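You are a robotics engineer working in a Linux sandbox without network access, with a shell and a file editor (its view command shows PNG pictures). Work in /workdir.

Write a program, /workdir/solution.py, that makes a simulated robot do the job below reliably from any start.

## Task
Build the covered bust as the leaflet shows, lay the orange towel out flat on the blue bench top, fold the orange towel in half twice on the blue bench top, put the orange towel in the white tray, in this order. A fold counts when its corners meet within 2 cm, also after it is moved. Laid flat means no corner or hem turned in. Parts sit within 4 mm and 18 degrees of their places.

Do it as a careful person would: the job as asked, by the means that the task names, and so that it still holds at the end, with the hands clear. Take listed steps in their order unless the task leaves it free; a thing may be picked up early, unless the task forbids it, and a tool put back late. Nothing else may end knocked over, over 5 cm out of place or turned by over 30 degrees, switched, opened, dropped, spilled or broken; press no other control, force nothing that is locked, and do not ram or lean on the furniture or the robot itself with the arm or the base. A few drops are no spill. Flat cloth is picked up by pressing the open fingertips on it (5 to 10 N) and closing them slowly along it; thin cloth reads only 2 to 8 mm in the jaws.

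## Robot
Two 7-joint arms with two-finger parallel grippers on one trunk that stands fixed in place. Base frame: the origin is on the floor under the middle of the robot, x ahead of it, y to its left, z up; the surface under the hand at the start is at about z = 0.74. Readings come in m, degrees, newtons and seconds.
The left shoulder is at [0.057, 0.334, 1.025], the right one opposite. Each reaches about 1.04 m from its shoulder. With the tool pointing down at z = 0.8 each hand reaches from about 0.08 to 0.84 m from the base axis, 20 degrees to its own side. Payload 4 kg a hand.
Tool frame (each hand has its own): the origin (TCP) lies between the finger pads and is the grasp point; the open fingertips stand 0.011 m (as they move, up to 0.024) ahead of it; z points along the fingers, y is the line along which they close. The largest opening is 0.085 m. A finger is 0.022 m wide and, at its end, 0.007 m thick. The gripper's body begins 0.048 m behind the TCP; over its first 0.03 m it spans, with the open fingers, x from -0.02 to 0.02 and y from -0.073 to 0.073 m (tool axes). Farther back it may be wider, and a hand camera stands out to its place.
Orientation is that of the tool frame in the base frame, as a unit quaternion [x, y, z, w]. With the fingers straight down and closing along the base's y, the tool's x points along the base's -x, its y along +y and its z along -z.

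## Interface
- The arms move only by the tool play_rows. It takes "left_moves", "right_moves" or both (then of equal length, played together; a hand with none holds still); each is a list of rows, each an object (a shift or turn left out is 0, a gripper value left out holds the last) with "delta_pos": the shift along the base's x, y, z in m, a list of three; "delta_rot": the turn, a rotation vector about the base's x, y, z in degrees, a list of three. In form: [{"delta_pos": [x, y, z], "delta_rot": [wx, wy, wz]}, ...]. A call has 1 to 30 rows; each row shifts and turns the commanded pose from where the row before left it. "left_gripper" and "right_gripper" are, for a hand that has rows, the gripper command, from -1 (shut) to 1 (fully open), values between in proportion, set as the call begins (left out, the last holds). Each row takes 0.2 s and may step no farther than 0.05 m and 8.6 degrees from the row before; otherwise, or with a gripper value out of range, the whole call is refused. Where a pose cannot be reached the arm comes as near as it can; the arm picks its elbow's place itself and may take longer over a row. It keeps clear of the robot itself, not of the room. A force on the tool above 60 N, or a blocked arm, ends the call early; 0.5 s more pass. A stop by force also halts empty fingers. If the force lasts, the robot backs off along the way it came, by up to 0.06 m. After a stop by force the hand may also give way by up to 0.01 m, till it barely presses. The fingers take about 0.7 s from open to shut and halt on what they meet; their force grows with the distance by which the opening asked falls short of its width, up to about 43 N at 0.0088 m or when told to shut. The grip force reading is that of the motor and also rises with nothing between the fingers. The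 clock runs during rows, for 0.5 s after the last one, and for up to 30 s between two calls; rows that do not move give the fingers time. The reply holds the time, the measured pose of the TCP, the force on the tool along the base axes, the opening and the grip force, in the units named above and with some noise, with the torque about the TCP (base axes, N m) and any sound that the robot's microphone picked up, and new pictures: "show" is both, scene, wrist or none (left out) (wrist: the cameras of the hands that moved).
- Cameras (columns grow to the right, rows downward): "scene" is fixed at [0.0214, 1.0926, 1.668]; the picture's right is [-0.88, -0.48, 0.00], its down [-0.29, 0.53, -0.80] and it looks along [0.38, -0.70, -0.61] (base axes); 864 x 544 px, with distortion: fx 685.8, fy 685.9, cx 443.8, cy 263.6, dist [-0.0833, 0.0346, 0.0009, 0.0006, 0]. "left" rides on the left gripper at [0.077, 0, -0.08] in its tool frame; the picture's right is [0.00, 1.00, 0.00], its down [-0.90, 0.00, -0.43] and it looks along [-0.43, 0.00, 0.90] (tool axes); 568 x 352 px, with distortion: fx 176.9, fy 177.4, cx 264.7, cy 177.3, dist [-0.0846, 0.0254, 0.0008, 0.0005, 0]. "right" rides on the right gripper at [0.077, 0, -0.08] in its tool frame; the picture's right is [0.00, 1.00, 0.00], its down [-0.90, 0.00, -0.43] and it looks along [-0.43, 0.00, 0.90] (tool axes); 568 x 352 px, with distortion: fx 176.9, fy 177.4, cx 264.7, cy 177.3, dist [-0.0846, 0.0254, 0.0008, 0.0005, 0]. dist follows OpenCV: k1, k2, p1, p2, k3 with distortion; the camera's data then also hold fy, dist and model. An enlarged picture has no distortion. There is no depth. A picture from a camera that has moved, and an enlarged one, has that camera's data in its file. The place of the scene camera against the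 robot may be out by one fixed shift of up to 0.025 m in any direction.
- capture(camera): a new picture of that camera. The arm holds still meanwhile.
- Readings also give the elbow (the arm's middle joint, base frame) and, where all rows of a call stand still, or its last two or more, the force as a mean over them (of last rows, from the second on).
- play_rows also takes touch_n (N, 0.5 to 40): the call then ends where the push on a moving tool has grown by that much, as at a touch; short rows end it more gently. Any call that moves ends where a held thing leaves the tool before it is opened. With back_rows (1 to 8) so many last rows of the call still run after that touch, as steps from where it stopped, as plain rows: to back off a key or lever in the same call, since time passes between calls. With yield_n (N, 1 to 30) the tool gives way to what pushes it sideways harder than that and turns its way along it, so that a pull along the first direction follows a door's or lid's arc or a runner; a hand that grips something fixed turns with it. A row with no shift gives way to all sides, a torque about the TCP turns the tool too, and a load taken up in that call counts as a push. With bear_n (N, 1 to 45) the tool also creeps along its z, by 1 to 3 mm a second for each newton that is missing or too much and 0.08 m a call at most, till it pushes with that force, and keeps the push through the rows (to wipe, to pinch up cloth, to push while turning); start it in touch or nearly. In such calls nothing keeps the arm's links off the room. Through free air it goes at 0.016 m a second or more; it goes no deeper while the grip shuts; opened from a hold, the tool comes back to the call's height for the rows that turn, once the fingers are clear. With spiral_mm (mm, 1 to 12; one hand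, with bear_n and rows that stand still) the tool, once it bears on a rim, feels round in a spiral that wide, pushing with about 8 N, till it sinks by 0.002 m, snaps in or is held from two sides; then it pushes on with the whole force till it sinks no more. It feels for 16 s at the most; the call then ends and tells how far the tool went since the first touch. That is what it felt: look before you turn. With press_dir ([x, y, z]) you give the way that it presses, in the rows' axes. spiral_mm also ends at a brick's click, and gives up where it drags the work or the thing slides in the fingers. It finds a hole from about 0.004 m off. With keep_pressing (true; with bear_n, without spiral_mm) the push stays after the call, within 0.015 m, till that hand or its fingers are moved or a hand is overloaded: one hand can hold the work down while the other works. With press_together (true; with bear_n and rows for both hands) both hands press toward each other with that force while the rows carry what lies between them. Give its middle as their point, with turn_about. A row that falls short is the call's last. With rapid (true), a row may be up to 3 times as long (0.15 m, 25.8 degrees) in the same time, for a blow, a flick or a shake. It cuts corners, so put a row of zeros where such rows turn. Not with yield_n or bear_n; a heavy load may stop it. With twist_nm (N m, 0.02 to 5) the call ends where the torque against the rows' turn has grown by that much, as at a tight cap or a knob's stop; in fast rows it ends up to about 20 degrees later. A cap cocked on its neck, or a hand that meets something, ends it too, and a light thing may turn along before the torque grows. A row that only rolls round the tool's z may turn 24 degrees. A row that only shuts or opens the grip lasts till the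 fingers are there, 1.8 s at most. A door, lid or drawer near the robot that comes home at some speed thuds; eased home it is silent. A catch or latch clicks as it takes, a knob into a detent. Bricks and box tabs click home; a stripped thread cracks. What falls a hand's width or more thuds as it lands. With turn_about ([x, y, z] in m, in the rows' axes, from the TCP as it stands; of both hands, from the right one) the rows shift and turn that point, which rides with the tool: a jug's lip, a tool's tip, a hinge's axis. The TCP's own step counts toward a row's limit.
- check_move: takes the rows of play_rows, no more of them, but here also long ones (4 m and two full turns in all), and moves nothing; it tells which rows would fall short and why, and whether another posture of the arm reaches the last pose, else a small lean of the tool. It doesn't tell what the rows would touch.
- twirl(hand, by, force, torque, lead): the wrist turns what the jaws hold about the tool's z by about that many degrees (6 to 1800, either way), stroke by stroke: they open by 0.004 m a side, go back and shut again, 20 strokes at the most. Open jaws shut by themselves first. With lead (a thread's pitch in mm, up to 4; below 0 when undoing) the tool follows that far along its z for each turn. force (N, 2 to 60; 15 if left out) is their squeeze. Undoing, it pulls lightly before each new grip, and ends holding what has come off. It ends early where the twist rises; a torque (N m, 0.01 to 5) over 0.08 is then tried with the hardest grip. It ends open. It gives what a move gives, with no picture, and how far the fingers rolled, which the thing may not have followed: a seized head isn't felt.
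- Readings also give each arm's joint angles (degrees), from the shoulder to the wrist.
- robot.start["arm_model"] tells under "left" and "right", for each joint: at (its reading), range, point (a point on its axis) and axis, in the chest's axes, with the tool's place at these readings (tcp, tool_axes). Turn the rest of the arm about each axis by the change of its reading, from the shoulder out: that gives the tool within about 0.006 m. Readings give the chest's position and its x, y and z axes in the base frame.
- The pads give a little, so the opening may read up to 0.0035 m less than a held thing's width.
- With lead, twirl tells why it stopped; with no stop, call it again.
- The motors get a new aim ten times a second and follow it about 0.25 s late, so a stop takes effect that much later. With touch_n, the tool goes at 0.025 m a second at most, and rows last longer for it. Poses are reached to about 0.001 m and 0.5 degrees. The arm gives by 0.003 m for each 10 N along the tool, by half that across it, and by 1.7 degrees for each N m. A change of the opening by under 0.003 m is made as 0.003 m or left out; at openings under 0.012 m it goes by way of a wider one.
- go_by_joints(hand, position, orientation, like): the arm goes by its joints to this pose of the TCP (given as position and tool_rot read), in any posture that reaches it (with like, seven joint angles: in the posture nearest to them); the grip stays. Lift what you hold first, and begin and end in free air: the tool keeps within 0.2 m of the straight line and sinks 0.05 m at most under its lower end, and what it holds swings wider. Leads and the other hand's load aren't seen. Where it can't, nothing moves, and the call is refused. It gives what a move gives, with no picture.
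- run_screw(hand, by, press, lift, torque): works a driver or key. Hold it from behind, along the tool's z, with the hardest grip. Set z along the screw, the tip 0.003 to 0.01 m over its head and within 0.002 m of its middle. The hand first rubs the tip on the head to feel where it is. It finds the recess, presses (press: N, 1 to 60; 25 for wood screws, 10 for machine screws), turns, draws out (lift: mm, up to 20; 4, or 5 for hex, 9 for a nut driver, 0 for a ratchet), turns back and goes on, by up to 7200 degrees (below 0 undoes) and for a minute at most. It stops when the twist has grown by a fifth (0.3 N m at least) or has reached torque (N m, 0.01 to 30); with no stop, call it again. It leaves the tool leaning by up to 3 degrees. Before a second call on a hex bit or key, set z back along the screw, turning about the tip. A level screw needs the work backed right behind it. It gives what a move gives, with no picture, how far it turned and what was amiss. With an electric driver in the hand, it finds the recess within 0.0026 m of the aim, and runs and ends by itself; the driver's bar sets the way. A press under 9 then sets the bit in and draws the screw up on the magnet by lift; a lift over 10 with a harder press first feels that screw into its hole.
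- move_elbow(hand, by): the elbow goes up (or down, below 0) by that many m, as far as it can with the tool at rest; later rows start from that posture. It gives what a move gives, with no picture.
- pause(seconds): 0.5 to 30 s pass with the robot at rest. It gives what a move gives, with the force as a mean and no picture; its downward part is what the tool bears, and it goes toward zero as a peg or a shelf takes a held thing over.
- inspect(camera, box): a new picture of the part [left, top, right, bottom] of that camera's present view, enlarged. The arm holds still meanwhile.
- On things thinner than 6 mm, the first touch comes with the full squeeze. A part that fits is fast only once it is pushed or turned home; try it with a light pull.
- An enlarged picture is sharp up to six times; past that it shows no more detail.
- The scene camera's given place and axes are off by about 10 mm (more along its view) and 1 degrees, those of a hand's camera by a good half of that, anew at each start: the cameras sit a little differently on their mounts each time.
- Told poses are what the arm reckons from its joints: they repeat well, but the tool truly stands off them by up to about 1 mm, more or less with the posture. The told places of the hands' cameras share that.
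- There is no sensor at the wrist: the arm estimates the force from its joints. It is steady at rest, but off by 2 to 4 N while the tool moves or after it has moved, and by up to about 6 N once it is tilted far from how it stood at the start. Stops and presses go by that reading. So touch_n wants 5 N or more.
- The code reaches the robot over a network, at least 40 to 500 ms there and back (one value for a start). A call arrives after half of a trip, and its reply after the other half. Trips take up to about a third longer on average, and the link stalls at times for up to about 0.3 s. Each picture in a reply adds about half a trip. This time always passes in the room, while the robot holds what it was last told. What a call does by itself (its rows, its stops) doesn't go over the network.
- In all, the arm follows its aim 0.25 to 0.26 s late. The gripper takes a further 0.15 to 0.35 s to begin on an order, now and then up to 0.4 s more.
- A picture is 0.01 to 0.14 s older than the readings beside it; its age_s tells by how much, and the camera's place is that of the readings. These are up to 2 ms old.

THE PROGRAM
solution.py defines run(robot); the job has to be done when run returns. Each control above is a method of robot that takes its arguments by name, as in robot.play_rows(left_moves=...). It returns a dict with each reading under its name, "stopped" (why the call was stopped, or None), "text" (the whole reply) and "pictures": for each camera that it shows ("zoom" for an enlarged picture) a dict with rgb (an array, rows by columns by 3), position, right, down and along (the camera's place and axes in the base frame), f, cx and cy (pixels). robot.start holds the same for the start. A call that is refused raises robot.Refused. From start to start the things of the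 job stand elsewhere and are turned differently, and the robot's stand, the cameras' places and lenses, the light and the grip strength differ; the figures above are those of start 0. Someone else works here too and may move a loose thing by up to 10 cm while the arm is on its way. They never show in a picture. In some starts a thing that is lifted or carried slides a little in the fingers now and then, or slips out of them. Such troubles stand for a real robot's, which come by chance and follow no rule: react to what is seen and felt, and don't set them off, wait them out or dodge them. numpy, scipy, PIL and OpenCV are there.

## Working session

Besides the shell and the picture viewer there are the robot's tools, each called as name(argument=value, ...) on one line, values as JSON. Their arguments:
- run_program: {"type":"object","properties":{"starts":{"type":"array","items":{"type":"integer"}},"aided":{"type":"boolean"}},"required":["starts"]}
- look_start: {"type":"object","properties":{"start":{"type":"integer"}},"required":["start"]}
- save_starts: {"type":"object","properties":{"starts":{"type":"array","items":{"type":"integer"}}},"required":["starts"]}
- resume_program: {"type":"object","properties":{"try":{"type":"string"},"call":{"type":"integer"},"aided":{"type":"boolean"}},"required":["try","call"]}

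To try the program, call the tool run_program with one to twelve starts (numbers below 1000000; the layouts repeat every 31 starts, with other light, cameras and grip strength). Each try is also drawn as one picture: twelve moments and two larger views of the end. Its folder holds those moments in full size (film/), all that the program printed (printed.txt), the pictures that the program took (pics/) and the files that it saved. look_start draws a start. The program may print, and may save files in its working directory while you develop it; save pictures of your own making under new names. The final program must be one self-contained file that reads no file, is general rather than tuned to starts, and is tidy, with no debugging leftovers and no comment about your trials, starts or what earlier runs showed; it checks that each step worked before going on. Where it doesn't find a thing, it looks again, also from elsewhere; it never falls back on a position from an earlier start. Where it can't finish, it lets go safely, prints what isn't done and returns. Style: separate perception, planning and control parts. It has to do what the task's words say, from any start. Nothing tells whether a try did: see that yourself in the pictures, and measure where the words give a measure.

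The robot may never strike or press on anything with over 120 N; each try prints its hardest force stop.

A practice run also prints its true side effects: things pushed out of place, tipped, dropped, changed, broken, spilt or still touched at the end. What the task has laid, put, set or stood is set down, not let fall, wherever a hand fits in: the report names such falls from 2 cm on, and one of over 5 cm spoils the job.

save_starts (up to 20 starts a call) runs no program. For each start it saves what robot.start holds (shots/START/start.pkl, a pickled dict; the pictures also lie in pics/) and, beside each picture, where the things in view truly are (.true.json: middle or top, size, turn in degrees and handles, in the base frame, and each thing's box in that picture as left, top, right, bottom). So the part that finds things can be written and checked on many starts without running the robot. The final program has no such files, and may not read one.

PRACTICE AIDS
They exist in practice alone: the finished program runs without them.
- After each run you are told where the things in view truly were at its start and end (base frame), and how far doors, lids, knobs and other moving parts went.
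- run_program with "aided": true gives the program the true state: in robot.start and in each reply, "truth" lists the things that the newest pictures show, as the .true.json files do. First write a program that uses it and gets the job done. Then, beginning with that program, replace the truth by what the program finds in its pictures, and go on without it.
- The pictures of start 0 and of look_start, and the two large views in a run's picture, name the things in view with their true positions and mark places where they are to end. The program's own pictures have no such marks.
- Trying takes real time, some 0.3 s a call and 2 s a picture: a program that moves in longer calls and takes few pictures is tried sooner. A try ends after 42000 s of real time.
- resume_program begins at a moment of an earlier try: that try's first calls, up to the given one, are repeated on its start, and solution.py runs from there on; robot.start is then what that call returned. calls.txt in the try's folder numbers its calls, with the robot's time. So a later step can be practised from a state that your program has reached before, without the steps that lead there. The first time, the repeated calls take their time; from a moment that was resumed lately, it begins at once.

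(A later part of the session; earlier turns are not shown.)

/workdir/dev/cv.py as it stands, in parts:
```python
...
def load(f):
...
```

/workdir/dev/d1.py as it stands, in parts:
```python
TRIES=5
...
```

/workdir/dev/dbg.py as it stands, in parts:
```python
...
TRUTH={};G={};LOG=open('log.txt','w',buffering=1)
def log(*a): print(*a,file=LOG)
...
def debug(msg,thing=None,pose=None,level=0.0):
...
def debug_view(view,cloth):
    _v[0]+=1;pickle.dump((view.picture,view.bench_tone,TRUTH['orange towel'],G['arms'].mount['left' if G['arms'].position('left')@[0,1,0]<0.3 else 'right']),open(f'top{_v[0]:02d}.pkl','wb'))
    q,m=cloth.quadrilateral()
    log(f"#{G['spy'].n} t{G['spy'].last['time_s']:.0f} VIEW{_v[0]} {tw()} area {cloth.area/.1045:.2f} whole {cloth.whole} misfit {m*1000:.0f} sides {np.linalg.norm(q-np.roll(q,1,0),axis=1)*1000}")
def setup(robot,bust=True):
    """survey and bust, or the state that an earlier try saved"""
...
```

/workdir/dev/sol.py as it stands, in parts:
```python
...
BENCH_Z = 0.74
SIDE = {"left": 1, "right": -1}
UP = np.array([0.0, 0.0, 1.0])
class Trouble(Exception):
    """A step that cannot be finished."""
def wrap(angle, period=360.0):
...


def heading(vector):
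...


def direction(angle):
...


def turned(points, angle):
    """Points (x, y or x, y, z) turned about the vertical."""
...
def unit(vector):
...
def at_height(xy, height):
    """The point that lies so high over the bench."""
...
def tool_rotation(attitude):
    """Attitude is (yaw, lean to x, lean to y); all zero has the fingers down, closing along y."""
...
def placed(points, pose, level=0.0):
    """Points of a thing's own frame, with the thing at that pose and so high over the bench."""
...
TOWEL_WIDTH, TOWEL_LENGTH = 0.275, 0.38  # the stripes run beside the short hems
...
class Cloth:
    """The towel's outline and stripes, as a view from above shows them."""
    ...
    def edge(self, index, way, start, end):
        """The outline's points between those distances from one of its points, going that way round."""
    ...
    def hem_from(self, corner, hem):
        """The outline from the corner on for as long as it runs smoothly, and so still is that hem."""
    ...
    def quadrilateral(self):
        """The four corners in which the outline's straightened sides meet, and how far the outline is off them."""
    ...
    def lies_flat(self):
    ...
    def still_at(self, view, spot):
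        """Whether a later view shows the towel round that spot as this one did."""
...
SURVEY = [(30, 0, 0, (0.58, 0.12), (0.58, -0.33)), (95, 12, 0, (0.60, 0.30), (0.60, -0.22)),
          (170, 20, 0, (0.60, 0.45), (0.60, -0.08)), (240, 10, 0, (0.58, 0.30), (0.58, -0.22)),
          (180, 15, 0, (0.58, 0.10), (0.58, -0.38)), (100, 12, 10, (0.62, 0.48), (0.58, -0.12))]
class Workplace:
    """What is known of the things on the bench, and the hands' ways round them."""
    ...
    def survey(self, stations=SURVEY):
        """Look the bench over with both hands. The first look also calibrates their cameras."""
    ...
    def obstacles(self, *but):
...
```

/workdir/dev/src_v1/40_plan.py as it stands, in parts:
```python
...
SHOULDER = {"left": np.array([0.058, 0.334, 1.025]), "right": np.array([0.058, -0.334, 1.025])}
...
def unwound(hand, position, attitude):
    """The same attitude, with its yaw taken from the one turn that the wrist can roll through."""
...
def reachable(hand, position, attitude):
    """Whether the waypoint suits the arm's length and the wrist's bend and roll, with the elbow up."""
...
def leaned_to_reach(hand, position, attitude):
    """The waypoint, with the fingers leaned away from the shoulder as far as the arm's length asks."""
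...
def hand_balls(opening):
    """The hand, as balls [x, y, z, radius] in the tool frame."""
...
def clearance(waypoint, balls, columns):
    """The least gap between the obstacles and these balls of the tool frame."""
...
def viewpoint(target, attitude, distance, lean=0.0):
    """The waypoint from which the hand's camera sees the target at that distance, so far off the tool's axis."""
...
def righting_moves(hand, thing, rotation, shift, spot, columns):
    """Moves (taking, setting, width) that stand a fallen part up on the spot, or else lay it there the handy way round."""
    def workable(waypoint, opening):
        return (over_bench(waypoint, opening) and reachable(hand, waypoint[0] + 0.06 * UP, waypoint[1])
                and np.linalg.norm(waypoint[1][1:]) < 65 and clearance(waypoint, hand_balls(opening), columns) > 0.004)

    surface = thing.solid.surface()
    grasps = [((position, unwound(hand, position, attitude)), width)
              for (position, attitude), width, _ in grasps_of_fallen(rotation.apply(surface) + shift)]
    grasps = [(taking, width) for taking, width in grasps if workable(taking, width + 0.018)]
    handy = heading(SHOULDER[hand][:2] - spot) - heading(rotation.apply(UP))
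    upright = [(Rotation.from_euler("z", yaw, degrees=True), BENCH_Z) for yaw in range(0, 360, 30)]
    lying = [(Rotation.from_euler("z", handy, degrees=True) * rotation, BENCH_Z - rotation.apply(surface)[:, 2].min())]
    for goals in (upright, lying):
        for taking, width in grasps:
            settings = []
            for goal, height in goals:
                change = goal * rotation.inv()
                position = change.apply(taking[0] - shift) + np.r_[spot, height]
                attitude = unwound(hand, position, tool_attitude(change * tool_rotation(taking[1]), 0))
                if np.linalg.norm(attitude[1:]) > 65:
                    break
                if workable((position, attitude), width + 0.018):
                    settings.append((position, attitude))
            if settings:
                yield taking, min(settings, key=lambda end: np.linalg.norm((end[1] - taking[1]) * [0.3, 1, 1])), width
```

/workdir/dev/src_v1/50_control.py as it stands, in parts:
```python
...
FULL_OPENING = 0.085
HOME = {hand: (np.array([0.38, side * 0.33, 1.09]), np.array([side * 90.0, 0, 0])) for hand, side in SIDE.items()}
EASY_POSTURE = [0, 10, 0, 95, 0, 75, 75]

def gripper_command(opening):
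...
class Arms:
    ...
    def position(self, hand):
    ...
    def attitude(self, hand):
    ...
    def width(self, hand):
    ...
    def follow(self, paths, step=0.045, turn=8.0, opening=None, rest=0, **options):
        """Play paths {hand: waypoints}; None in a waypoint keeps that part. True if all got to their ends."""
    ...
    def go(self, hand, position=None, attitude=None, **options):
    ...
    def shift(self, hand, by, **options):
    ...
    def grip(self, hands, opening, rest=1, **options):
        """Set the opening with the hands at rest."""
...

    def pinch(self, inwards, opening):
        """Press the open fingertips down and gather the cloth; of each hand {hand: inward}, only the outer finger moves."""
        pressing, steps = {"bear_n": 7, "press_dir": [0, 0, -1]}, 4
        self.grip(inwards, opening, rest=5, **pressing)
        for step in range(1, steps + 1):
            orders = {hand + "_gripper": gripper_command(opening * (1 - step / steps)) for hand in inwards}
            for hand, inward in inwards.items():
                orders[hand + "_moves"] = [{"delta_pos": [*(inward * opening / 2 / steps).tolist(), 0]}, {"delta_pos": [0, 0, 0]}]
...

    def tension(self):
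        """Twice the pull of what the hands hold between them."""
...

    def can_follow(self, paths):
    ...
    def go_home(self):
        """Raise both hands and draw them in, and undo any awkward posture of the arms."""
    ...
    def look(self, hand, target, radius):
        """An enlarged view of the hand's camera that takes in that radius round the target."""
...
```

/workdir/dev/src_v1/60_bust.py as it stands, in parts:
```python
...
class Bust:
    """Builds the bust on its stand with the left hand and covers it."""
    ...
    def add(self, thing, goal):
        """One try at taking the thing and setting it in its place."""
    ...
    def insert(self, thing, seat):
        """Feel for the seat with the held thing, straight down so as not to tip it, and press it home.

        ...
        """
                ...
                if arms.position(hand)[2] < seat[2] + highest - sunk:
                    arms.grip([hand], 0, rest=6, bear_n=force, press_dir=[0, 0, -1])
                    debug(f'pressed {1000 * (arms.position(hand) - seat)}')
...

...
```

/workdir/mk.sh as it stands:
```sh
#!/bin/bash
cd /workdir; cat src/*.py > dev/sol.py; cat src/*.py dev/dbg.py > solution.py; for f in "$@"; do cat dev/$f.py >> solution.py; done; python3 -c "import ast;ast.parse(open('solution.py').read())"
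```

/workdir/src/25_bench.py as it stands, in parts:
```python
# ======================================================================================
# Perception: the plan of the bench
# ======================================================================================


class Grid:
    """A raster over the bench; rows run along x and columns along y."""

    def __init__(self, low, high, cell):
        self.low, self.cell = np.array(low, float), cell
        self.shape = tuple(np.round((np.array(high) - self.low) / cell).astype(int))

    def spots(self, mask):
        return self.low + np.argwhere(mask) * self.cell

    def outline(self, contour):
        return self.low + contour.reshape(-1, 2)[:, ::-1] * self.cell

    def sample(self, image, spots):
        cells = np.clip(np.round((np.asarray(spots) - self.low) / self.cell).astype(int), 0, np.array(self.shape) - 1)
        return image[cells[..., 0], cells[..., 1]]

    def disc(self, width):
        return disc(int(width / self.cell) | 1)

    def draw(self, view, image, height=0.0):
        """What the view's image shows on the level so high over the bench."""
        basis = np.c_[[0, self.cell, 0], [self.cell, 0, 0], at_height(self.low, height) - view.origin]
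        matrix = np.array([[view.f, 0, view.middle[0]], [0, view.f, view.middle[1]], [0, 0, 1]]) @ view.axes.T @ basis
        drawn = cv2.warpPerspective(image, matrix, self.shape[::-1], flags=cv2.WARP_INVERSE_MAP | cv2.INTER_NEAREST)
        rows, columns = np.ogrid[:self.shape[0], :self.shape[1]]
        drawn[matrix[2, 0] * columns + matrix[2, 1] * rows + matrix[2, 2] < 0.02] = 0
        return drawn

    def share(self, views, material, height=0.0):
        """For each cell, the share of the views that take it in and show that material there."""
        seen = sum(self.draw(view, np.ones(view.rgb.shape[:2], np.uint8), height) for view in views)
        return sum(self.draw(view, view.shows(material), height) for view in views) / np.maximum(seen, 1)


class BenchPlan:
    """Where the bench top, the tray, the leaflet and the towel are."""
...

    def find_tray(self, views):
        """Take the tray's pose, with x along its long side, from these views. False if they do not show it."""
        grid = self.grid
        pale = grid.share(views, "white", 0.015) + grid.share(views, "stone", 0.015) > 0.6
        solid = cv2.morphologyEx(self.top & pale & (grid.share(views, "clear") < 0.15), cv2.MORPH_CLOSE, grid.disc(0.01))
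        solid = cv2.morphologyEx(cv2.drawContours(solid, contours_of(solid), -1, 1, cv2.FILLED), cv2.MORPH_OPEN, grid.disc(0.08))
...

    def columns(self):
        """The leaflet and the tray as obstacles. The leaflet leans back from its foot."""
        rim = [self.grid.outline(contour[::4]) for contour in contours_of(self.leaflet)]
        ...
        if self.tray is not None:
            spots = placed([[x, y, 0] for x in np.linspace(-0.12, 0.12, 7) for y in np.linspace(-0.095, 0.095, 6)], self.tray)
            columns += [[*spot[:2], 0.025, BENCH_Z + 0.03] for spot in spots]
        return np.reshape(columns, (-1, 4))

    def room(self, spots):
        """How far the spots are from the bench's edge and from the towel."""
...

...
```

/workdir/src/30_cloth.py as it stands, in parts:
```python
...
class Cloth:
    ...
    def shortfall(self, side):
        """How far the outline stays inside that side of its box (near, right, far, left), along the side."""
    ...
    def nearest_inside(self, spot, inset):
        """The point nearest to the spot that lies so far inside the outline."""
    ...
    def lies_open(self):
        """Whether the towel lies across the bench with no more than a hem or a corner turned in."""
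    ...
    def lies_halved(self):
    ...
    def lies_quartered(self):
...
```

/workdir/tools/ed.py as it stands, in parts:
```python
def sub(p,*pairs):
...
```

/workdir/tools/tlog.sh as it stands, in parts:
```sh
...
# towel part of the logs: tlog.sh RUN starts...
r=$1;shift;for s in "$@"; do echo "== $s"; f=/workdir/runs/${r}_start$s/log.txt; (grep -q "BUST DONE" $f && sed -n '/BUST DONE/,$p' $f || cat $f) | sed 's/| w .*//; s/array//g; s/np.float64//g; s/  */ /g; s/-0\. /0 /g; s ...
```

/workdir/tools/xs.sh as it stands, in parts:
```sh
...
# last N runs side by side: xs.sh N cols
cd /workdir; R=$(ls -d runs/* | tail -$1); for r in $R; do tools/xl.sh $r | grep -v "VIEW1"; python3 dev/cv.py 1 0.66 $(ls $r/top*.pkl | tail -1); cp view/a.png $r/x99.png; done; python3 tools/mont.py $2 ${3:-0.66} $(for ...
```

```bash
cd /workdir && python3 - <<'EOF'
import sys;sys.path.insert(0,'tools')
from ed import sub
sub('src/25_bench.py',
('''            spots = placed([[x, y, 0] for x in np.linspace(-0.12, 0.12, 7) for y in np.linspace(-0.095, 0.095, 6)], self.tray)
            columns += [[*spot[:2], 0.025, BENCH_Z + 0.03] for spot in spots]
''','''            corners = placed(np.array([[1, 1, 0], [-1, 1, 0], [-1, -1, 0], [1, -1, 0]]) * np.r_[TRAY_HALF + 0.004, 0], self.tray)
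            spots = np.linspace(corners, np.roll(corners, 1, axis=0), 20, endpoint=False).reshape(-1, 3)
            columns += [[*spot[:2], 0.005, BENCH_Z + 0.03] for spot in spots]
'''),
('"""The leaflet and the tray as obstacles.','"""The leaflet and the tray\'s rim as obstacles.'),
('''

class Grid:''','''
TRAY_HALF = np.array([0.133, 0.108])  # of its floor


class Grid:'''),
('''    def find_tray(self, views):''','''    def find_tray(self, views, height=0.015):'''),
('''grid.share(views, "white", 0.015) + grid.share(views, "stone", 0.015) > 0.6''','''grid.share(views, "white", height) + grid.share(views, "stone", height) > 0.6'''),
('''(grid.share(views, "clear") < 0.15), cv2.MORPH_CLOSE''','''(grid.share(views, "clear") < 0.15), cv2.MORPH_CLOSE'''),
('''    def room(self, spots):''','''    def tray_holds(self, spots):
        return bool((np.abs(turned(spots - self.tray[:2], -self.tray[2])) < TRAY_HALF + 0.006).all())

    def room(self, spots):'''))
open('src/45_cloth_plan.py','w').write('''# ======================================================================================
# Planning: pinches of the towel and the paths that lay it
# ======================================================================================

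PINCH_OPENING = 0.038
PINCH_DEPTH = 0.035
PINCH_INSET = 0.013
HEM_MARGIN = 0.045
STROKE = 0.045
SHUT_FINGERTIP = 0.0238
# spot: where the fingers meet; inward: from the edge into the cloth, where only the outer finger is to move, else zero
Pinch = namedtuple("Pinch", "spot inward opening", defaults=(np.zeros(2), PINCH_OPENING))
# front: the x of the bench's front edge; middle: the y about which the towel is laid; columns: what stands round it
Site = namedtuple("Site", "front middle columns")


def find_site(plan, columns):
    """The strip of the bench, from its front edge on, that has room for the open towel and suits both arms best."""
    spots = plan.grid.spots(plan.top)
    front = spots[np.abs(spots[:, 1]) < 0.1, 0].min()
    beside = columns[columns[:, 0] - columns[:, 2] < front + TOWEL_WIDTH + 0.02]
    middles = np.arange(-0.3, 0.2, 0.005)
    gaps = np.abs(middles[:, None] - beside[:, 1]) - beside[:, 2] - TOWEL_LENGTH / 2 - 0.2 * (beside[:, 3] - BENCH_Z)
    middle = middles[np.argmax(np.minimum(gaps.min(axis=1, initial=1.0), 0.04) - 0.1 * np.abs(middles))]
    return Site(front, middle, columns)


def fingertips_at(spot, attitude, height=0.0):
    """The waypoint that puts the lowest edge of the fingertips at that spot and height."""
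    along = tool_rotation(attitude).apply(UP)
    return at_height(spot, height + 0.011 * np.linalg.norm(along[:2])) - along * SHUT_FINGERTIP, attitude


def raised(waypoint, by):
    return waypoint[0] + by * UP, waypoint[1]


def shifted(waypoint, by):
    return waypoint[0] + np.r_[by, 0], waypoint[1]


def hand_over(hand, spot, height, yaw, site, lean=(0.0, 0.0)):
    """The waypoint with the fingertips there, leaned further if a tall neighbour or the arm's length asks for it."""
    azimuth = heading(spot - SHOULDER[hand][:2])
    yaw = azimuth + SIDE[hand] * np.clip(SIDE[hand] * (yaw - azimuth), 20, 305)
    tall = site.columns[site.columns[:, 3] > BENCH_Z + 0.1]
    toward = min(tall[:, :2] - spot, key=np.linalg.norm, default=np.zeros(2))
    for extra in range(0, 30, 5):
        waypoint = fingertips_at(spot, np.r_[yaw, lean + extra * unit(toward)], height)
        if clearance(waypoint, hand_balls(PINCH_OPENING), tall) > 0.018:
            break
    return fingertips_at(spot, leaned_to_reach(hand, *waypoint)[1], height)


def workable(paths, site, opening=PINCH_OPENING, gap=0.004):
    """Whether all waypoints of the paths {hand: waypoints} are within reach and clear of the things round the site."""
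    return all(reachable(hand, *waypoint) and clearance(waypoint, hand_balls(opening), site.columns) > gap
               for hand, path in paths.items() for waypoint in path)


def open_fingers(pinch, waypoint):
    """Where the hand comes down for the pinch that ends at the waypoint."""
    return shifted(waypoint, -pinch.inward * pinch.opening / 2)


def approaches(holds):
    """Paths from high above down to where the open fingers are about to touch; holds are {hand: (pinch, waypoint)}."""
    return {hand: [leaned_to_reach(hand, *raised(open_fingers(*hold), by)) for by in (0.24, 0.11, 0.04, 0.007)]
            for hand, hold in holds.items()}


def pinch_waypoints(hand, pinch, site):
    """The ways (cost, waypoint) in which the hand can make the pinch with both fingertips level."""
    for turn, pitch in product((90, -90), range(-40, 41, 8)):
        yaw = heading(pinch.inward) + turn
        waypoint = fingertips_at(pinch.spot, unwound(hand, at_height(pinch.spot, 0), np.r_[yaw, pitch * direction(yaw)]))
        start = open_fingers(pinch, waypoint)
        if workable({hand: [start, raised(start, 0.05), raised(waypoint, 0.002)]}, site):
            yield abs(pitch) / 8, waypoint


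def corner_pinch(corner, hem=None):
    """A pinch across the corner's tip, or else square to that one of its hems."""
    if hem is None:
        inward = unit(corner.hems.sum(axis=0))
        return Pinch(corner.tip + (PINCH_DEPTH + 0.008) * inward, inward)
    along, other = corner.hems[hem], corner.hems[1 - hem]
    inward = unit(other - (other @ along) * along)
    return Pinch(corner.tip + PINCH_INSET * along + PINCH_DEPTH * other, inward)


def on_the_bench(pinch, site):
    return min(pinch.spot[0], pinch.spot[0] - pinch.opening * pinch.inward[0]) > site.front + 0.002


def hem_pinches(cloth):
    """Pairs of pinches (worth, pinches, short) on what may be one hem: at both its corners, or at one and farther along."""
    for one, two in combinations(cloth.corners, 2):
        length, line = np.linalg.norm(two.tip - one.tip), unit(two.tip - one.tip)
        hems = np.argmax(one.hems @ line), np.argmin(two.hems @ line)
        askew = np.degrees(np.arccos(np.clip([one.hems[hems[0]] @ line, -two.hems[hems[1]] @ line], -1, 1)))
        short = hems[0] == one.striped, hems[1] == two.striped
        full = TOWEL_WIDTH if short[0] else TOWEL_LENGTH
        worth = (np.sqrt(one.score * two.score) * np.exp(-(askew @ askew) / 50 ** 2)
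                 * np.interp(length / full, [0.5, 0.7, 0.9, 1.04, 1.1], [0, 0.6, 1, 1, 0])
                 * (0.1 if short[0] != short[1] else 0.7 if short[0] else 1) * (1 if hems[0] != hems[1] else 0.5))
        yield worth, [corner_pinch(one, hems[0]), corner_pinch(two, hems[1])], any(short)
    for corner, hem in product(cloth.corners, (0, 1)):
        points = cloth.hem_from(corner, hem)
        length = np.linalg.norm(points[-1] - corner.tip)
        if length > 0.14:
            first = corner_pinch(corner, hem)
            inward = turned(unit(points[-1] - points[-6]), 90)
            inward *= np.sign(inward @ first.inward)
            worth = corner.score * np.interp(length, [0.14, 0.25], [0.28, 0.38])
            yield worth, [first, Pinch(points[-3] + PINCH_DEPTH * inward, inward)], hem == corner.striped


def long_side_pinches(cloth):
    """Pairs of pinches (worth, pinches, short) at the ends of the near and the far side of a towel that lies open."""
    for side, inward in ((0, cloth.box.axes[0]), (2, -cloth.box.axes[0])):
        gaps, points = cloth.shortfall(side), np.linspace(*cloth.box.corners[side:side + 2], 25)
        ends = np.argmin(gaps[:3] + [0, 0.007, 0.014]), 24 - np.argmin(gaps[:-4:-1] + [0, 0.007, 0.014])
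        along = unit(points[-1] - points[0])
        tips = [cloth.outline[np.linalg.norm(cloth.outline - points[end], axis=1).argmin()] for end in ends]
        yield (1 - 8 * (gaps[0] + gaps[-1]),
               [Pinch(tip + way * PINCH_INSET * along + PINCH_DEPTH * inward, inward) for tip, way in zip(tips, (1, -1))], False)


def gap_between(waypoints):
    """The least gap between the two hands."""
    balls = hand_balls(PINCH_OPENING)
    left, right = (position + tool_rotation(attitude).apply(balls[:, :3]) for position, attitude in waypoints)
    return (np.linalg.norm(left[:, None] - right, axis=2) - balls[:, 3] - balls[:, 3:]).min()


def hoisting_paths(holds, site):
    """Paths that take two pinches up and side by side, with the pads facing the robot."""
    left, right = (holds[hand][0].spot for hand in SIDE)
    span, swing = np.linalg.norm(left - right), wrap(90 - heading(left - right))
    start, end = (left + right) / 2, np.array([site.front + 0.1, site.middle])
    paths = {hand: [] for hand in SIDE}
    for (hand, side), share in product(SIDE.items(), np.linspace(0, 1, 5)):
        pinch, (_, attitude) = holds[hand]
        turn = swing + wrap(-heading(pinch.inward) - swing, 180)
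        spot = start + share * (end - start) + side * span / 2 * direction(90 - (1 - share) * swing)
        paths[hand].append(hand_over(hand, spot, 0.08 + 0.24 * share, attitude[0] + share * turn, site, (1 - share) * attitude[1:]))
    return paths


def two_hand_holds(pinches, site):
    """Holds of two pinches and the hoisting paths on from them, the handiest first."""
    options = []
    for order in (pinches, pinches[::-1]):
        crossing = abs(wrap(heading(order[0].spot - order[1].spot) - 90))
        for ways in product(*(pinch_waypoints(hand, pinch, site) for hand, pinch in zip(SIDE, order))):
            gap = gap_between([waypoint for _, waypoint in ways])
            if crossing < 115 and gap > 0.012:
                holds = {hand: (pinch, waypoint) for hand, pinch, (_, waypoint) in zip(SIDE, order, ways)}
                options.append((sum(cost for cost, _ in ways) + crossing / 30 - 50 * min(gap, 0.06), holds))
    for _, holds in sorted(options, key=lambda option: option[0]):
        paths = hoisting_paths(holds, site)
        if workable(paths, site) and min(map(gap_between, zip(*paths.values()))) > 0.012:
            yield holds, paths


def paths_across_front(site, span, yaws, course):
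    """Paths of the two hands side by side through a course of (distance from the front edge, height)."""
    return {hand: [hand_over(hand, np.array([site.front + ahead, site.middle + side * span / 2]), height, yaws[hand], site)
                   for ahead, height in course] for hand, side in SIDE.items()}


def forward_paths(site, span, yaws):
    """Paths that lay a hanging sheet by drawing it up over the bench's front edge."""
    beyond = site.columns[np.abs(site.columns[:, 1] - site.middle) < span / 2 + 0.02]
    end = min(HEM_MARGIN + TOWEL_WIDTH - PINCH_DEPTH, beyond[:, 0].min(initial=2.0) - site.front - 0.04)
    course = [(-0.05, 0.28), (-0.05, 0.09), (0.03, 0.04), (0.14, 0.03), (end - 0.03, 0.02), (end, 0.005)]
    return paths_across_front(site, span, yaws, course)


def sideways_paths(site, span, yaws, inward):
    """Paths (and their way along y) that swing a hanging sheet round and lay it across the bench, the best first."""
    x = site.front + HEM_MARGIN + PINCH_INSET + max(span, 0.2) / 2
    course = [(0.5, -0.08, 0.37), (0.9, -0.17, 0.37), (1, -0.18, 0.33), (1, -0.11, 0.27), (1, 0, 0.16), (1, 0.12, 0.03), (1, 0.165, 0.005)]
    options = sorted(product((90, -90, 65, -65), (1, -1), (15, 30, 40)),
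                     key=lambda option: option[2] - abs(option[0]) + option[1] * (20 * turned(inward, option[0])[1] - 3))
    for swing, way, lean in options:
        paths = {hand: [hand_over(hand, [x, site.middle + way * ahead] + side * span / 2 * direction(90 + share * swing),
                                  height, yaws[hand] + share * swing, site, (0, -side * share * lean))
                        for share, ahead, height in course] for hand, side in SIDE.items()}
        if workable(paths, site):
            yield paths, way


def trailing_path(hand, start, middle, site):
    """The path that hangs the towel from one pinch and then lays it across the bench toward the hand's own side."""
    yaw, x = SIDE[hand] * 180, site.front + 0.135
    end = site.middle + (0.27 if hand == "left" else -0.16)
    above = [(middle + start[0][:2]) / 2, (middle + [x, site.middle]) / 2]
    return [raised(start, 0.06), hand_over(hand, above[0], 0.22, (2 * start[1][0] + yaw) / 3, site),
            hand_over(hand, above[1], 0.4, (start[1][0] + 2 * yaw) / 3, site),
            *(hand_over(hand, np.array([x, end - SIDE[hand] * back]), height, yaw, site)
              for back, height in ((0.43, 0.45), (0.42, 0.4), (0.35, 0.32), (0.2, 0.16), (0.07, 0.03), (0, 0.005)))]


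def one_hand_holds(cloth, site):
    """Holds by which to hang the towel from one hand, those at its own corners first."""
    pinches = [(corner.score, corner_pinch(corner)) for corner in cloth.corners]
    for point in cloth.outline[::40]:
        inward = unit(cloth.middle - point)
        pinches.append((np.linalg.norm(cloth.middle - point) - 0.3, Pinch(point + PINCH_DEPTH * inward, inward)))
    options = []
    for (score, pinch), hand in product(pinches, SIDE):
        for cost, waypoint in pinch_waypoints(hand, pinch, site) if on_the_bench(pinch, site) else ():
            trails = SIDE[hand] * turned(pinch.inward, SIDE[hand] * 180 - waypoint[1][0])[1] < 0
            options.append((cost - 10 * score - 2 * trails, {hand: (pinch, waypoint)}))
    return [holds for _, holds in sorted(options, key=lambda option: option[0])]


def smoothing_drag(cloth, site, suspect, tried):
    """A drag of the open towel away from its worst side, which unrolls what is turned under there; or None.

    Returns that side and, for each hand, the waypoint at which it presses and its shift. The suspect side goes first.
    """
    corners, axes, sides = cloth.box
    lacking = np.maximum([TOWEL_WIDTH, TOWEL_LENGTH] - sides, 0)
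    missing = {side: cloth.shortfall(side).max() + lacking[side % 2] for side in {0, 1, 2, 3} - tried}
    for side in sorted(missing, key=lambda side: 0.003 * (side % 2) - 0.008 * (side == suspect) - missing[side]):
        way, leading = axes[side % 2] * (1 if side < 2 else -1), corners[[side - 2, side - 1]]
        aims = dict(zip(SIDE, leading[np.argsort(-leading[:, 1])]))
        if side % 2:
            aims = {"left" if way[1] > 0 else "right": leading.mean(axis=0)}
        for length in np.arange(np.clip(2 * missing[side], 0.035, 0.07), 0.02, -0.01) if missing[side] > 0.008 else ():
            drags = {}
            for hand, aim in aims.items():
                aim = aim + [max(site.front + 0.012 - aim[0] - length * way[0], 0), 0]
                waypoint = hand_over(hand, cloth.nearest_inside(aim, 0.014), 0, SIDE[hand] * 90, site)
                drags[hand] = waypoint, length * way + 0.004 * SIDE[hand] * axes[1]
            if workable({hand: [start, shifted(start, by)] for hand, (start, by) in drags.items()}, site, 0.012, 0.008):
                return side, drags
    return None


# ======================================================================================
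# Planning: the folds and the way into the tray
# ======================================================================================
# A fold pinches up the line of the crease, lets both halves hang in front of the bench and draws them back onto it.

FOLD_OPENING = 0.05
Fold = namedtuple("Fold", "holds hoist lay")


def first_fold(cloth, site):
    """The fold along the towel's length."""
    corners, _ = cloth.quadrilateral
    ends = {"left": corners[[0, 3]].mean(axis=0), "right": corners[[1, 2]].mean(axis=0)}
    along, inset = unit(ends["left"] - ends["right"]), 0.017
    span, yaws = np.linalg.norm(ends["left"] - ends["right"]) - 2 * inset, {hand: 90 * side for hand, side in SIDE.items()}
    holds = {}
    for hand, side in SIDE.items():
        spot = ends[hand] - side * inset * along
        holds[hand] = Pinch(spot, opening=FOLD_OPENING), hand_over(hand, spot, 0, heading(along) - 90 + yaws[hand], site)
    hoist = paths_across_front(site, span, yaws, [(-0.045, 0.16), (-0.045, 0.05)])
    return Fold(holds, {hand: [raised(holds[hand][1], 0.16), *hoist[hand]] for hand in SIDE},
                paths_across_front(site, span, yaws, [(0.02, 0.025), (0.14, 0.02), (0.17, 0.008)]))


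def second_fold(cloth, site):
    """The fold across the halved towel. The left hand takes the near end of the crease and swings it to the left."""
    corners, _ = cloth.quadrilateral
    middle, across = corners.mean(axis=0), turned(unit(corners[0] + corners[3] - corners[1] - corners[2]), -90)
    span, swing = 0.11, -90 - heading(across)
    pitches, leans = {"left": 32, "right": 0}, {"left": (0, -24), "right": (0, 6)}

    def waypoint(hand, centre, height, share):
        spot, way = centre - SIDE[hand] * span / 2 * turned(across, share * swing), turned(across, share * swing)
        yaw = unwound(hand, at_height(middle, 0), np.r_[heading(across) + 180, 0, 0])[0] + share * swing
        return fingertips_at(spot, np.r_[yaw, (1 - share) * pitches[hand] * way + share * np.array(leans[hand])], height)

    def paths(course):
        return {hand: [waypoint(hand, np.array([site.front + ahead, site.middle]), height, 1) for ahead, height in course]
                for hand in SIDE}

    holds = {hand: (Pinch(middle - side * span / 2 * across, opening=FOLD_OPENING), waypoint(hand, middle, 0, 0))
             for hand, side in SIDE.items()}
    hoist = paths([(-0.045, 0.22), (-0.045, 0.06)])
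    return Fold(holds, {hand: [waypoint(hand, middle, 0.22, share) for share in (0, 0.5, 1)] + hoist[hand] for hand in SIDE},
                paths([(0.02, 0.03), (0.19, 0.025), (0.22, 0.012)]))


def stowing(cloth, tray, site):
    """The right hand's pinch of the folded towel's crease, and the low path that draws it over the tray's rim."""
    corners, _ = cloth.quadrilateral
    ahead = unit(corners[2] + corners[3] - corners[0] - corners[1])
    crease, end = corners[2:].mean(axis=0) - 0.023 * ahead, placed([0, -0.08, 0], tray)[:2]
    length, way = np.linalg.norm(end - crease), unit(end - crease)
    path = []
    for gone_by in np.linspace(0, length, 15):
        spot = crease + gone_by * way
        lag = 2 * np.arctan(np.tan(np.radians(wrap(heading(ahead) - heading(way))) / 2) * np.exp(-gone_by / 0.11))
        height = np.interp(turned(spot - tray[:2], -tray[2])[1], [-0.08, 0, 0.06, 0.15, 0.2], [0.016, 0.035, 0.05, 0.05, 0.02])
        path.append(hand_over("right", spot, height if gone_by else 0, heading(way) + np.degrees(lag) - 90, site))
    return {"right": (Pinch(crease, opening=0.06), path[0])}, {"right": path[1:]}

''')
sub('src/40_plan.py',("    def workable(waypoint, opening):","    def handy(waypoint, opening):"),("if workable(taking","if handy(taking"),("if workable((position","if handy((position"),
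("    handy = heading(SHOULDER","    turn = heading(SHOULDER"),('"z", handy, degrees','"z", turn, degrees'))
sub('src/50_control.py',
(("    def pinch(self","    def tension"),'''    def pinch(self, pinches):
        """Press the open fingertips down and gather the cloth for the pinches {hand: pinch}, which have one opening."""
        opening, steps = next(iter(pinches.values())).opening, 4
        self.grip(pinches, opening, rest=5, bear_n=7, press_dir=DOWN)
        for step in range(1, steps + 1):
            orders = {hand + "_gripper": gripper_command(opening * (1 - step / steps)) for hand in pinches}
            for hand, pinch in pinches.items():
                orders[hand + "_moves"] = [{"delta_pos": [*(pinch.inward * opening / 2 / steps).tolist(), 0]}, {"delta_pos": [0, 0, 0]}]
            self.reading = self.robot.play_rows(**orders, bear_n=7, press_dir=DOWN)

    def drag(self, shifts, opening):
        """Press the fingertips lightly on the cloth and slide it by the shifts {hand: shift}."""
        self.grip(shifts, opening, rest=4, bear_n=5, press_dir=DOWN)
        orders = {hand + "_moves": [{"delta_pos": [*(shift / 10).tolist(), 0]}] * 10 for hand, shift in shifts.items()}
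        self.reading = self.robot.play_rows(**orders, bear_n=5, press_dir=DOWN)

'''),
("EASY_POSTURE =","DOWN = [0, 0, -1]\nEASY_POSTURE ="))
sub('src/60_bust.py',("press_dir=[0, 0, -1]","press_dir=DOWN"))
open('src/70_towel.py','w').write('''# ======================================================================================
# Job: the towel
# ======================================================================================


class Towel:
    """Lays the towel out flat, folds it twice and puts it in the tray."""

    def __init__(self, place):
        self.place, self.arms = place, place.arms
        self.site = find_site(place.plan, place.obstacles())
        self.near = np.array([self.site.front + 0.22, self.site.middle])
        self.held_side, self.smoothed = None, set()
        debug(f'site {self.site[:2]}')

    def fold_and_stow(self):
        """Each step is checked; where one has gone wrong, the towel is laid out anew."""
        for _ in range(ROUNDS):
            cloth = self.fold(first_fold, self.spread(), 0.004)
            debug(f'FOLD1 {cloth.lies_halved()}')
            if cloth.lies_halved():
                cloth = self.fold(second_fold, cloth, 0.008)
                debug(f'FOLD2 {cloth.lies_quartered()}')
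                if cloth.lies_quartered() and self.stow():
                    return
        raise Trouble("the towel could not be folded neatly and put in the tray")

    def view_from_above(self, spot, distance=0.45):
        """A view straight down on the spot, with the other hand out of the way."""
        arms, target = self.arms, at_height(spot, 0)
        hand = "left" if spot[1] > 0 else "right"
        outward = unit((target - SHOULDER[hand])[:2])
        goals = [viewpoint(target, np.r_[SIDE[hand] * 180, [10, 0] + lean * outward], distance, 10) for lean in range(0, 45, 5)]
        goal = {**HOME, hand: next((goal for goal in goals if reachable(hand, *goal)), goals[-1])}
        arms.follow({each: [leaned_to_reach(each, np.r_[arms.position(each)[:2], max(arms.position(each)[2], 1.0)],
                                            arms.attitude(each)), goal[each]] for each in SIDE}, opening=FULL_OPENING, rest=1)
        return arms.look(hand, target, 0.48 * distance)

    def see(self, height=0.002):
        """The towel, whose outline is taken to lie so high over the bench."""
        for distance in (0.45, 0.45, 0.55, 0.45):
            view = self.view_from_above(self.near, distance)
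            cloth = Cloth(view, self.near, height)
            debug_view(view, cloth)
            if cloth.area > 0.006:
                self.near = (cloth.outline.min(axis=0) + cloth.outline.max(axis=0)) / 2
                if cloth.whole:
                    return cloth
            else:
                self.place.survey(SURVEY[:3])
                if self.place.plan.towel.any():
                    self.near = np.median(self.place.plan.grid.spots(self.place.plan.towel), axis=0)
        if cloth.area <= 0.006:
            raise Trouble("the towel was not found")
        return cloth

    def holding(self, hands):
        return all(0.0008 < self.arms.width(hand) < 0.02 for hand in hands)

    def come_down(self, cloth, holds):
        """Bring the open fingers to the cloth. False, with the hands still clear, if it has been moved meanwhile."""
        arms, paths = self.arms, approaches(holds)
        hand, (pinch, _) = next(iter(holds.items()))
        for idle in SIDE.keys() - holds.keys():
            arms.go(idle, *HOME[idle])
        if not arms.follow({hand: path[:2] for hand, path in paths.items()}, opening=pinch.opening, rest=1):
            debug('hover short')
            arms.go_home()
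            return False
        if not cloth.still_at(arms.look(hand, at_height(pinch.spot, 0), 0.06), pinch.spot):
            debug('towel moved')
            return False
        return arms.follow({hand: path[2:] for hand, path in paths.items()}, step=0.014)

    def take(self, cloth, holds):
        """Pinch the towel. False, with the fingers open again, if it was not caught."""
        arms = self.arms
        if not self.come_down(cloth, holds):
            return False
        arms.pinch({hand: pinch for hand, (pinch, _) in holds.items()})
        debug(f'pinched {[(hand, holds[hand][1][1], round(1000 * arms.width(hand), 1)) for hand in holds]}')
        if all(arms.width(hand) > 0.0014 for hand in holds):
            return True
        self.let_go(holds)
        return False

    def let_go(self, hands, outward=(0, 0)):
        """Open so that the inner fingers stay, stroke the pinched fold outward as far as there is room, and rise."""
        arms, opening, outward = self.arms, 0.024, np.array(outward)
        starts = {hand: arms.waypoint(hand) for hand in hands}
        stroke = next((length for length in np.arange(STROKE, 0, -0.005) if all(
            clearance(shifted(start, length * outward), hand_balls(opening), self.site.columns) > 0.005 for start in starts.values())), 0)
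        arms.follow({hand: [shifted(start, min(opening / 2, stroke) * outward)] for hand, start in starts.items()},
                    step=0.008, opening=opening, rest=2)
        arms.follow({hand: [raised(shifted(start, stroke * outward), by) for by in (0, 0.06)] for hand, start in starts.items()},
                    step=0.009)

    def trail(self, hand, middle):
        """Hang the towel from the hand and lay it across the bench. The other hand goes out of the way first."""
        arms = self.arms
        for idle in SIDE.keys() - {hand}:
            arms.follow({idle: [raised(arms.waypoint(idle), 0.06), HOME[idle]]}, opening=PINCH_OPENING)
        done = arms.follow({hand: trailing_path(hand, arms.waypoint(hand), middle, self.site)}, step=0.022, turn=6)
        debug(f'trailed {hand} {done} {arms.width(hand)}')
        self.near = arms.position(hand)[:2] - [0, SIDE[hand] * 0.2 * done]
        self.held_side, self.smoothed = None, set()
        self.let_go([hand], (0, SIDE[hand]))

    def give_up_hold(self):
        """Lay down whatever the hands still hold."""
        holder = max(SIDE, key=lambda hand: self.holding([hand]))
        debug(f'give up {[self.arms.width(hand) for hand in SIDE]}')
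        if self.holding([holder]):
            self.trail(holder, self.arms.position(holder)[:2])

    def stretch(self):
        """Draw the hands apart until the cloth between them is taut. Returns the span just short of that."""
        arms, step = self.arms, 0.008
        arms.grip(SIDE, 0, rest=3)
        slack = arms.tension()
        while self.holding(SIDE):
            span = np.linalg.norm(arms.position("left") - arms.position("right"))
            if span > 1.04 * TOWEL_LENGTH or arms.tension() - slack > 5:
                debug(f'stretched {span:.3f}')
                return span - step
            arms.follow({hand: [shifted(arms.waypoint(hand), [0, side * step / 2])] for hand, side in SIDE.items()}, rest=2)
        return np.inf

    def lay(self, span, inward, short):
        """Lay the sheet that hangs between the hands, with its long side across the bench."""
        arms, site = self.arms, self.site
        paths, outward, self.held_side = forward_paths(site, span, arms.yaw), (1, 0), 2
        for sideways, way in sideways_paths(site, span, arms.yaw, inward) if short and span < 0.8 * TOWEL_LENGTH else ():
            if arms.can_follow(sideways):
                paths, outward, self.held_side = sideways, (0, way), 2 + way
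                break
        done = arms.follow(paths, step=0.022, turn=6)
        debug(f'laid inward {inward} outward {outward} {done}')
        if done:
            self.let_go(SIDE, outward)
            self.near, self.smoothed = np.array([site.front + 0.18, site.middle]), set()
        return done

    def lay_by_hem(self, cloth, pinches, short):
        """Take the towel at both ends of a hem and lay it. False if the arms cannot do that."""
        arms = self.arms
        for holds, paths in islice(two_hand_holds(pinches, self.site), 20):
            if arms.can_follow({hand: path[::3] + paths[hand] for hand, path in approaches(holds).items()}):
                break
        else:
            return False
        if self.take(cloth, holds):
            span = self.stretch() if arms.follow(paths, step=0.025, turn=6) else np.inf
            pinch, (_, attitude) = holds["left"]
            if not (span < TOWEL_LENGTH and self.lay(span, turned(pinch.inward, arms.yaw["left"] - attitude[0]), short)):
                self.give_up_hold()
        return True

    def lay_by_corner(self, cloth):
        """Hang the towel from one hand and lay it, so that its corners come to show."""
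        for holds in one_hand_holds(cloth, self.site)[:12]:
            if self.arms.can_follow(approaches(holds)):
                if self.take(cloth, holds):
                    self.trail(*holds, cloth.middle)
                return

    def smooth(self, cloth):
        """Drag the open towel so that a hem or corner that lies under it rolls out. False if no such drag is left."""
        side, drags = smoothing_drag(cloth, self.site, self.held_side, self.smoothed) or (None, None)
        if side is None or len(self.smoothed) >= 3:
            return False
        holds = {hand: (Pinch(start[0][:2], opening=0.012), start) for hand, (start, _) in drags.items()}
        if self.come_down(cloth, holds):
            self.arms.drag({hand: shift for hand, (_, shift) in drags.items()}, 0.012)
            self.arms.follow({hand: [raised(self.arms.waypoint(hand), 0.05)] for hand in drags}, step=0.02)
            self.smoothed.add(side)
            debug(f'dragged from side {side} {[1000 * shift for _, shift in drags.values()]}')
        return True

    def spread(self):
        """Lay the towel out flat: by a hem where its ends show, else by one corner first. Returns how it lies."""
        poor_lays = 0
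        for _ in range(TRIES):
            cloth = self.see()
            if cloth.lies_flat():
                debug('FLAT')
                return cloth
            if cloth.lies_open() and self.smooth(cloth):
                continue
            poor_lays = 0 if cloth.lies_open() else poor_lays + 1
            pairs = [pair for pair in (long_side_pinches if cloth.lies_open() else hem_pinches)(cloth)
                     if pair[0] > 0.15 and poor_lays < 4 and all(on_the_bench(pinch, self.site) for pinch in pair[1])]
            pairs.sort(key=lambda pair: 0.5 * (pair[1][0].spot[0] + pair[1][1].spot[0]) - pair[0])
            debug(f'pairs {[(round(float(odds), 2), np.round(1000 * np.r_[p[0].spot, p[1].spot]).astype(int).tolist(), int(s)) for odds, p, s in pairs[:2]]}')
            if not any(self.lay_by_hem(cloth, pinches, short) for _, pinches, short in pairs):
                self.lay_by_corner(cloth)
                poor_lays = 0
        raise Trouble("the towel could not be laid out flat")

    def fold(self, planner, cloth, height):
        """Make the fold that the planner plans. Returns how the towel lies then."""
        arms, fold = self.arms, planner(cloth, self.site)
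        if self.take(cloth, fold.holds):
            if arms.follow(fold.hoist, step=0.02, turn=6, rest=2) and arms.follow(fold.lay, step=0.015):
                self.let_go(SIDE, (1, 0))
                self.near = np.array([self.site.front + 0.13, self.site.middle])
            else:
                self.give_up_hold()
        self.held_side, self.smoothed = None, set()
        return self.see(height)

    def stow(self):
        """Draw the folded towel into the tray by its crease. False if it does not end there as neat as it was."""
        arms, plan = self.arms, self.place.plan
        self.find_tray()
        cloth = self.see(0.008)
        holds, path = stowing(cloth, plan.tray, self.site)
        if self.come_down(cloth, holds):
            for opening in (0.04, 0.02, 0):
                arms.grip(holds, opening, rest=2)
            debug(f'regrasp {arms.width("right")}')
            if self.holding(holds) and arms.follow(path, step=0.015):
                self.near = plan.tray[:2]
            self.let_go(holds, unit(path["right"][-1][0] - path["right"][0][0])[:2])
        cloth = self.see(0.012)
        debug(f'STOW {cloth.lies_quartered()} {plan.tray_holds(cloth.outline)}')
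        return cloth.lies_quartered() and plan.tray_holds(cloth.outline)

    def find_tray(self):
        plan = self.place.plan
        if plan.tray is None or not plan.find_tray([self.view_from_above(plan.tray[:2])], 0.03):
            debug('tray not seen')
            self.place.survey()
        if self.place.plan.tray is None:
            raise Trouble("the tray was not found")
        debug(f'tray {self.place.plan.tray * [1000, 1000, 1]} {TRUTH["white tray"]["centre"]}')
        self.site = self.site._replace(columns=self.place.obstacles())

''')
open('dev/d1.py','w').write('''TRIES=14;ROUNDS=1
def run(robot):
    S,A,P=setup(robot);A.go_home();T=Towel(P)
    try: T.fold_and_stow();log('DONE')
    except Trouble as e: log(e)
    A.go_home()
''')
sub('dev/dbg.py',("cloth.quadrilateral()","cloth.quadrilateral"),
("""t=TRUTH['orange towel'];return f"{t['own_corners']} open {t['lies_open']} top {t['top_z']}\"""",
"""t=TRUTH['orange towel'];c=np.array(t['own_corners']);d=np.linalg.norm(c[:,None]-c,axis=2)*1000;return f"{np.round(1000*(c-[0,0,.74])).astype(int).tolist()} open {t['lies_open']} top {1000*(t['top_z']-.74):.0f}"+(f" SPREAD {d.max():.0f}" if d.max()<80 else f" PAIRS {np.sort(d,1)[:,1].max():.0f}" if np.sort(d,1)[:,1].max()<50 else '')"""),
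("G['arms'].mount['left' if G['arms'].position('left')@[0,1,0]<0.3 else 'right']","G['arms'].mount[min(SIDE,key=lambda h:np.linalg.norm(G['arms'].position(h)-view.origin))]"),
("cloth.area/.1045","cloth.area/.10275"))
sub('tools/tlog.sh',(r"s/ \[\[0.*\]\] open/ open/",r"s/ \[\[.*\]\] open/ open/"))
sub('dev/cv.py',(".1045",".10275"))
EOF
./mk.sh d1; cat > dev/t11.py <<'EOF'
import sys,pickle,glob,time;sys.path.insert(0,'/workdir/dev')
from cv import *
import sol;sol.debug=lambda *a,**k:None
np.set_printoptions(precision=1,suppress=True,linewidth=200)
def site_of(d):
    s=pickle.load(open(d+'/state.pkl','rb'));p=BenchPlan.__new__(BenchPlan);p.__dict__=s['plan'];p.grid=Grid((0.15, -0.95), (1.25, 0.95), 0.005)
    W=Workplace(None);W.plan=p;W.poses=dict(zip(W.poses,s['poses']));W.built=list(Bust.order);return find_site(p,W.obstacles()),p
if __name__=='__main__':
  for d in sorted(glob.glob('/workdir/runs/023_*')):
    S,p=site_of(d);print(d,S[:2],p.tray)
    for f in sorted(glob.glob(d+'/top*.pkl')):
        C,v,T=load(f);t=time.time();o=f"{f[-6:-4]} {T['lies_open']} open {C.lies_open()} {C.box.sides*1000}"
        if C.lies_open():
            r=smoothing_drag(C,S,2,set());o+=f" drag {r and (r[0],[(w[0]*1000,w[1],s*1000) for w,s in r[1].values()])} {[round(x[0],2) for x in long_side_pinches(C)]}"
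            for F in(first_fold(C,S),second_fold(C,S)): o+=f" {workable(F.hoist,S)} {workable(F.lay,S)}"
            stowing(C,p.tray,S)
        else: o+=f" {len(one_hand_holds(C,S))}"
        print(o,f"{time.time()-t:.1f}s")
    print([ (w,q['left'][-1][1]) for q,w in sideways_paths(S,0.24,{'left':90,'right':-90},np.array([1,0]))][:3], trailing_path('left',HOME['left'],np.array([.5,0]),S)[-1][1],forward_paths(S,.35,{'left':90,'right':-90})['left'][-1])
EOF
python3 dev/t11.py 2>&1 | sed 's/array//g; s/np.float64//g; s/  */ /g' | cut -c1-260
```

```text
/workdir/runs/023_start1 ((0.36), (-0.17999999999999988)) [ 0.6 -0.5 0. ]
01 0.3 open False [183.8 221.2] 598 0.3s
02 0.69 open False [267.5 376.3] 594 0.3s
03 0.86 open False [322.8 274.9] 648 0.4s
04 0.86 open False [345.3 275.8] 679 0.4s
05 0.86 open False [361. 274.8] 643 0.4s
06 0.88 open True [275. 372.1] drag (2, [(([440. , 44. , 763.8]), ([90., 0., 0.]), ([-69.7, 7.5])), (([ 448. , -292. , 763.8]), ([-90., 0., 0.]), ([-70.1, -0.5]))]) [(0.62), (0.53)] True True True True 0.0s
07 0.65 open False [289.6 262.2] 604 0.3s
08 0.61 open False [257.2 265.5] 633 0.3s
[(-1, ([180., 0., -15.])), (1, ([180., 0., -15.])), (-1, ([ 0. , 16. , -32.9]))] [180. 9.8 2.2] (([ 0.6, -0. , 0.8]), ([90., 0., 0.]))
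/workdir/runs/023_start12 ((0.315), (-0.02999999999999975)) [ 0.5 -0.4 180. ]
01 0.32 open False [183.4 243.9] 779 0.4s
02 0.39 open False [143.9 353.9] 669 0.3s
03 0.64 open False [364.7 285.9] 661 0.4s
04 0.78 open False [304.2 278.1] 879 0.5s
05 0.78 open False [327. 277.] 888 0.5s
06 0.96 open True [286.2 372.9] drag (2, [(([365. , 195. , 763.8]), ([90., 0., 0.]), ([-38.5, 8.7])), (([ 369. , -130. , 763.8]), ([-90., 0., 0.]), ([-39.4, 0.7]))]) [(0.81), (0.78)] True True False False 0.0s
07 0.65 open False [260.3 272.3] 708 0.4s
[(1, ([ 0.3, -1.4, 5. ])), (-1, ([180., 0., -15.])), (1, ([ 0.3, -1.7, -5.1]))] [180. 9.7 2.3] (([0.6, 0.1, 0.8]), ([90., 0., 0.]))
/workdir/runs/023_start3 ((0.365), (-0.12999999999999984)) [ 0.6 -0.5 180. ]
01 0.34 open False [196.4 241.2] 604 0.3s
02 0.73 open False [270.9 366.1] 601 0.3s
03 0.73 open False [270.6 365.5] 601 0.3s
04 0.95 open True [270.9 377. ] drag (2, [(([425. , 49. , 763.8]), ([90., 0., 0.]), ([-34.9, 4.9])), (([ 419. , -296. , 763.8]), ([-90., 0., 0.]), ([-35.1, -3.1]))]) [(0.87), (0.86)] True True True True 0.0s
[(-1, ([180., 0., -15.])), (1, ([180., 0., -15.])), (-1, ([ 0. , 12.5, -27.9]))] [180. 9.7 2.3] (([0.6, 0. , 0.8]), ([90., 0., 0.]))
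/workdir/runs/023_start5 ((0.41500000000000004), (-0.0799999999999998)) [ 0.6 -0.4 180. ]
01 0.32 open False [188.3 231.9] 470 0.3s
02 0.4 open False [161.6 370.2] 781 0.4s
03 0.94 open True [282.6 374.4] drag (2, [(([497. , 90. , 763.8]), ([90., 0., 0.]), ([-69.2, 11.5])), (([ 497. , -238. , 763.8]), ([-90., 0., 0.]), ([-70. , 3.6]))]) [(0.79), (0.6)] True True True True 0.0s
04 0.67 open False [283.7 270. ] 535 0.3s
05 0.94 open True [279.7 369.8] drag (1, [(([562. , 111. , 763.8]), ([90., 0., 0.]), ([-2.3, 74. ]))]) [(0.52), (0.86)] True True True True 0.0s
06 0.98 open True [278.6 378.8] drag (2, [(([485. , 111. , 763.8]), ([90., 0., 0.]), ([-39.8, 5.6])), (([ 469. , -238. , 763.8]), ([-90., 0., 0.]), ([-40.1, -2.4]))]) [(0.85), (0.71)] True True True True 0.0s
[(-1, ([180., 0., -15.])), (1, ([180., 0., -15.])), (-1, ([ 0. , 15.8, -28.8]))] [180. 9.8 2.2] (([0.7, 0.1, 0.8]), ([90. , 14.9, -1.7]))
Traceback (most recent call last):
 File "/workdir/dev/t11.py", line 10, in <module>
 S,p=site_of(d);print(d,S[:2],p.tray)
 ~~~~~~~^^^
 File "/workdir/dev/t11.py", line 6, in site_of
 s=pickle.load(open(d+'/state.pkl','rb'));p=BenchPlan.__new__(BenchPlan);p.__dict__=s['plan'];p.grid=Grid((0.15, -0.95), (1.25, 0.95), 0.005)
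 ~~~~^^^^^^^^^^^^^^^^^^^^^
FileNotFoundError: [Errno 2] No such file or directory: '/workdir/runs/023_start7/state.pkl'
```

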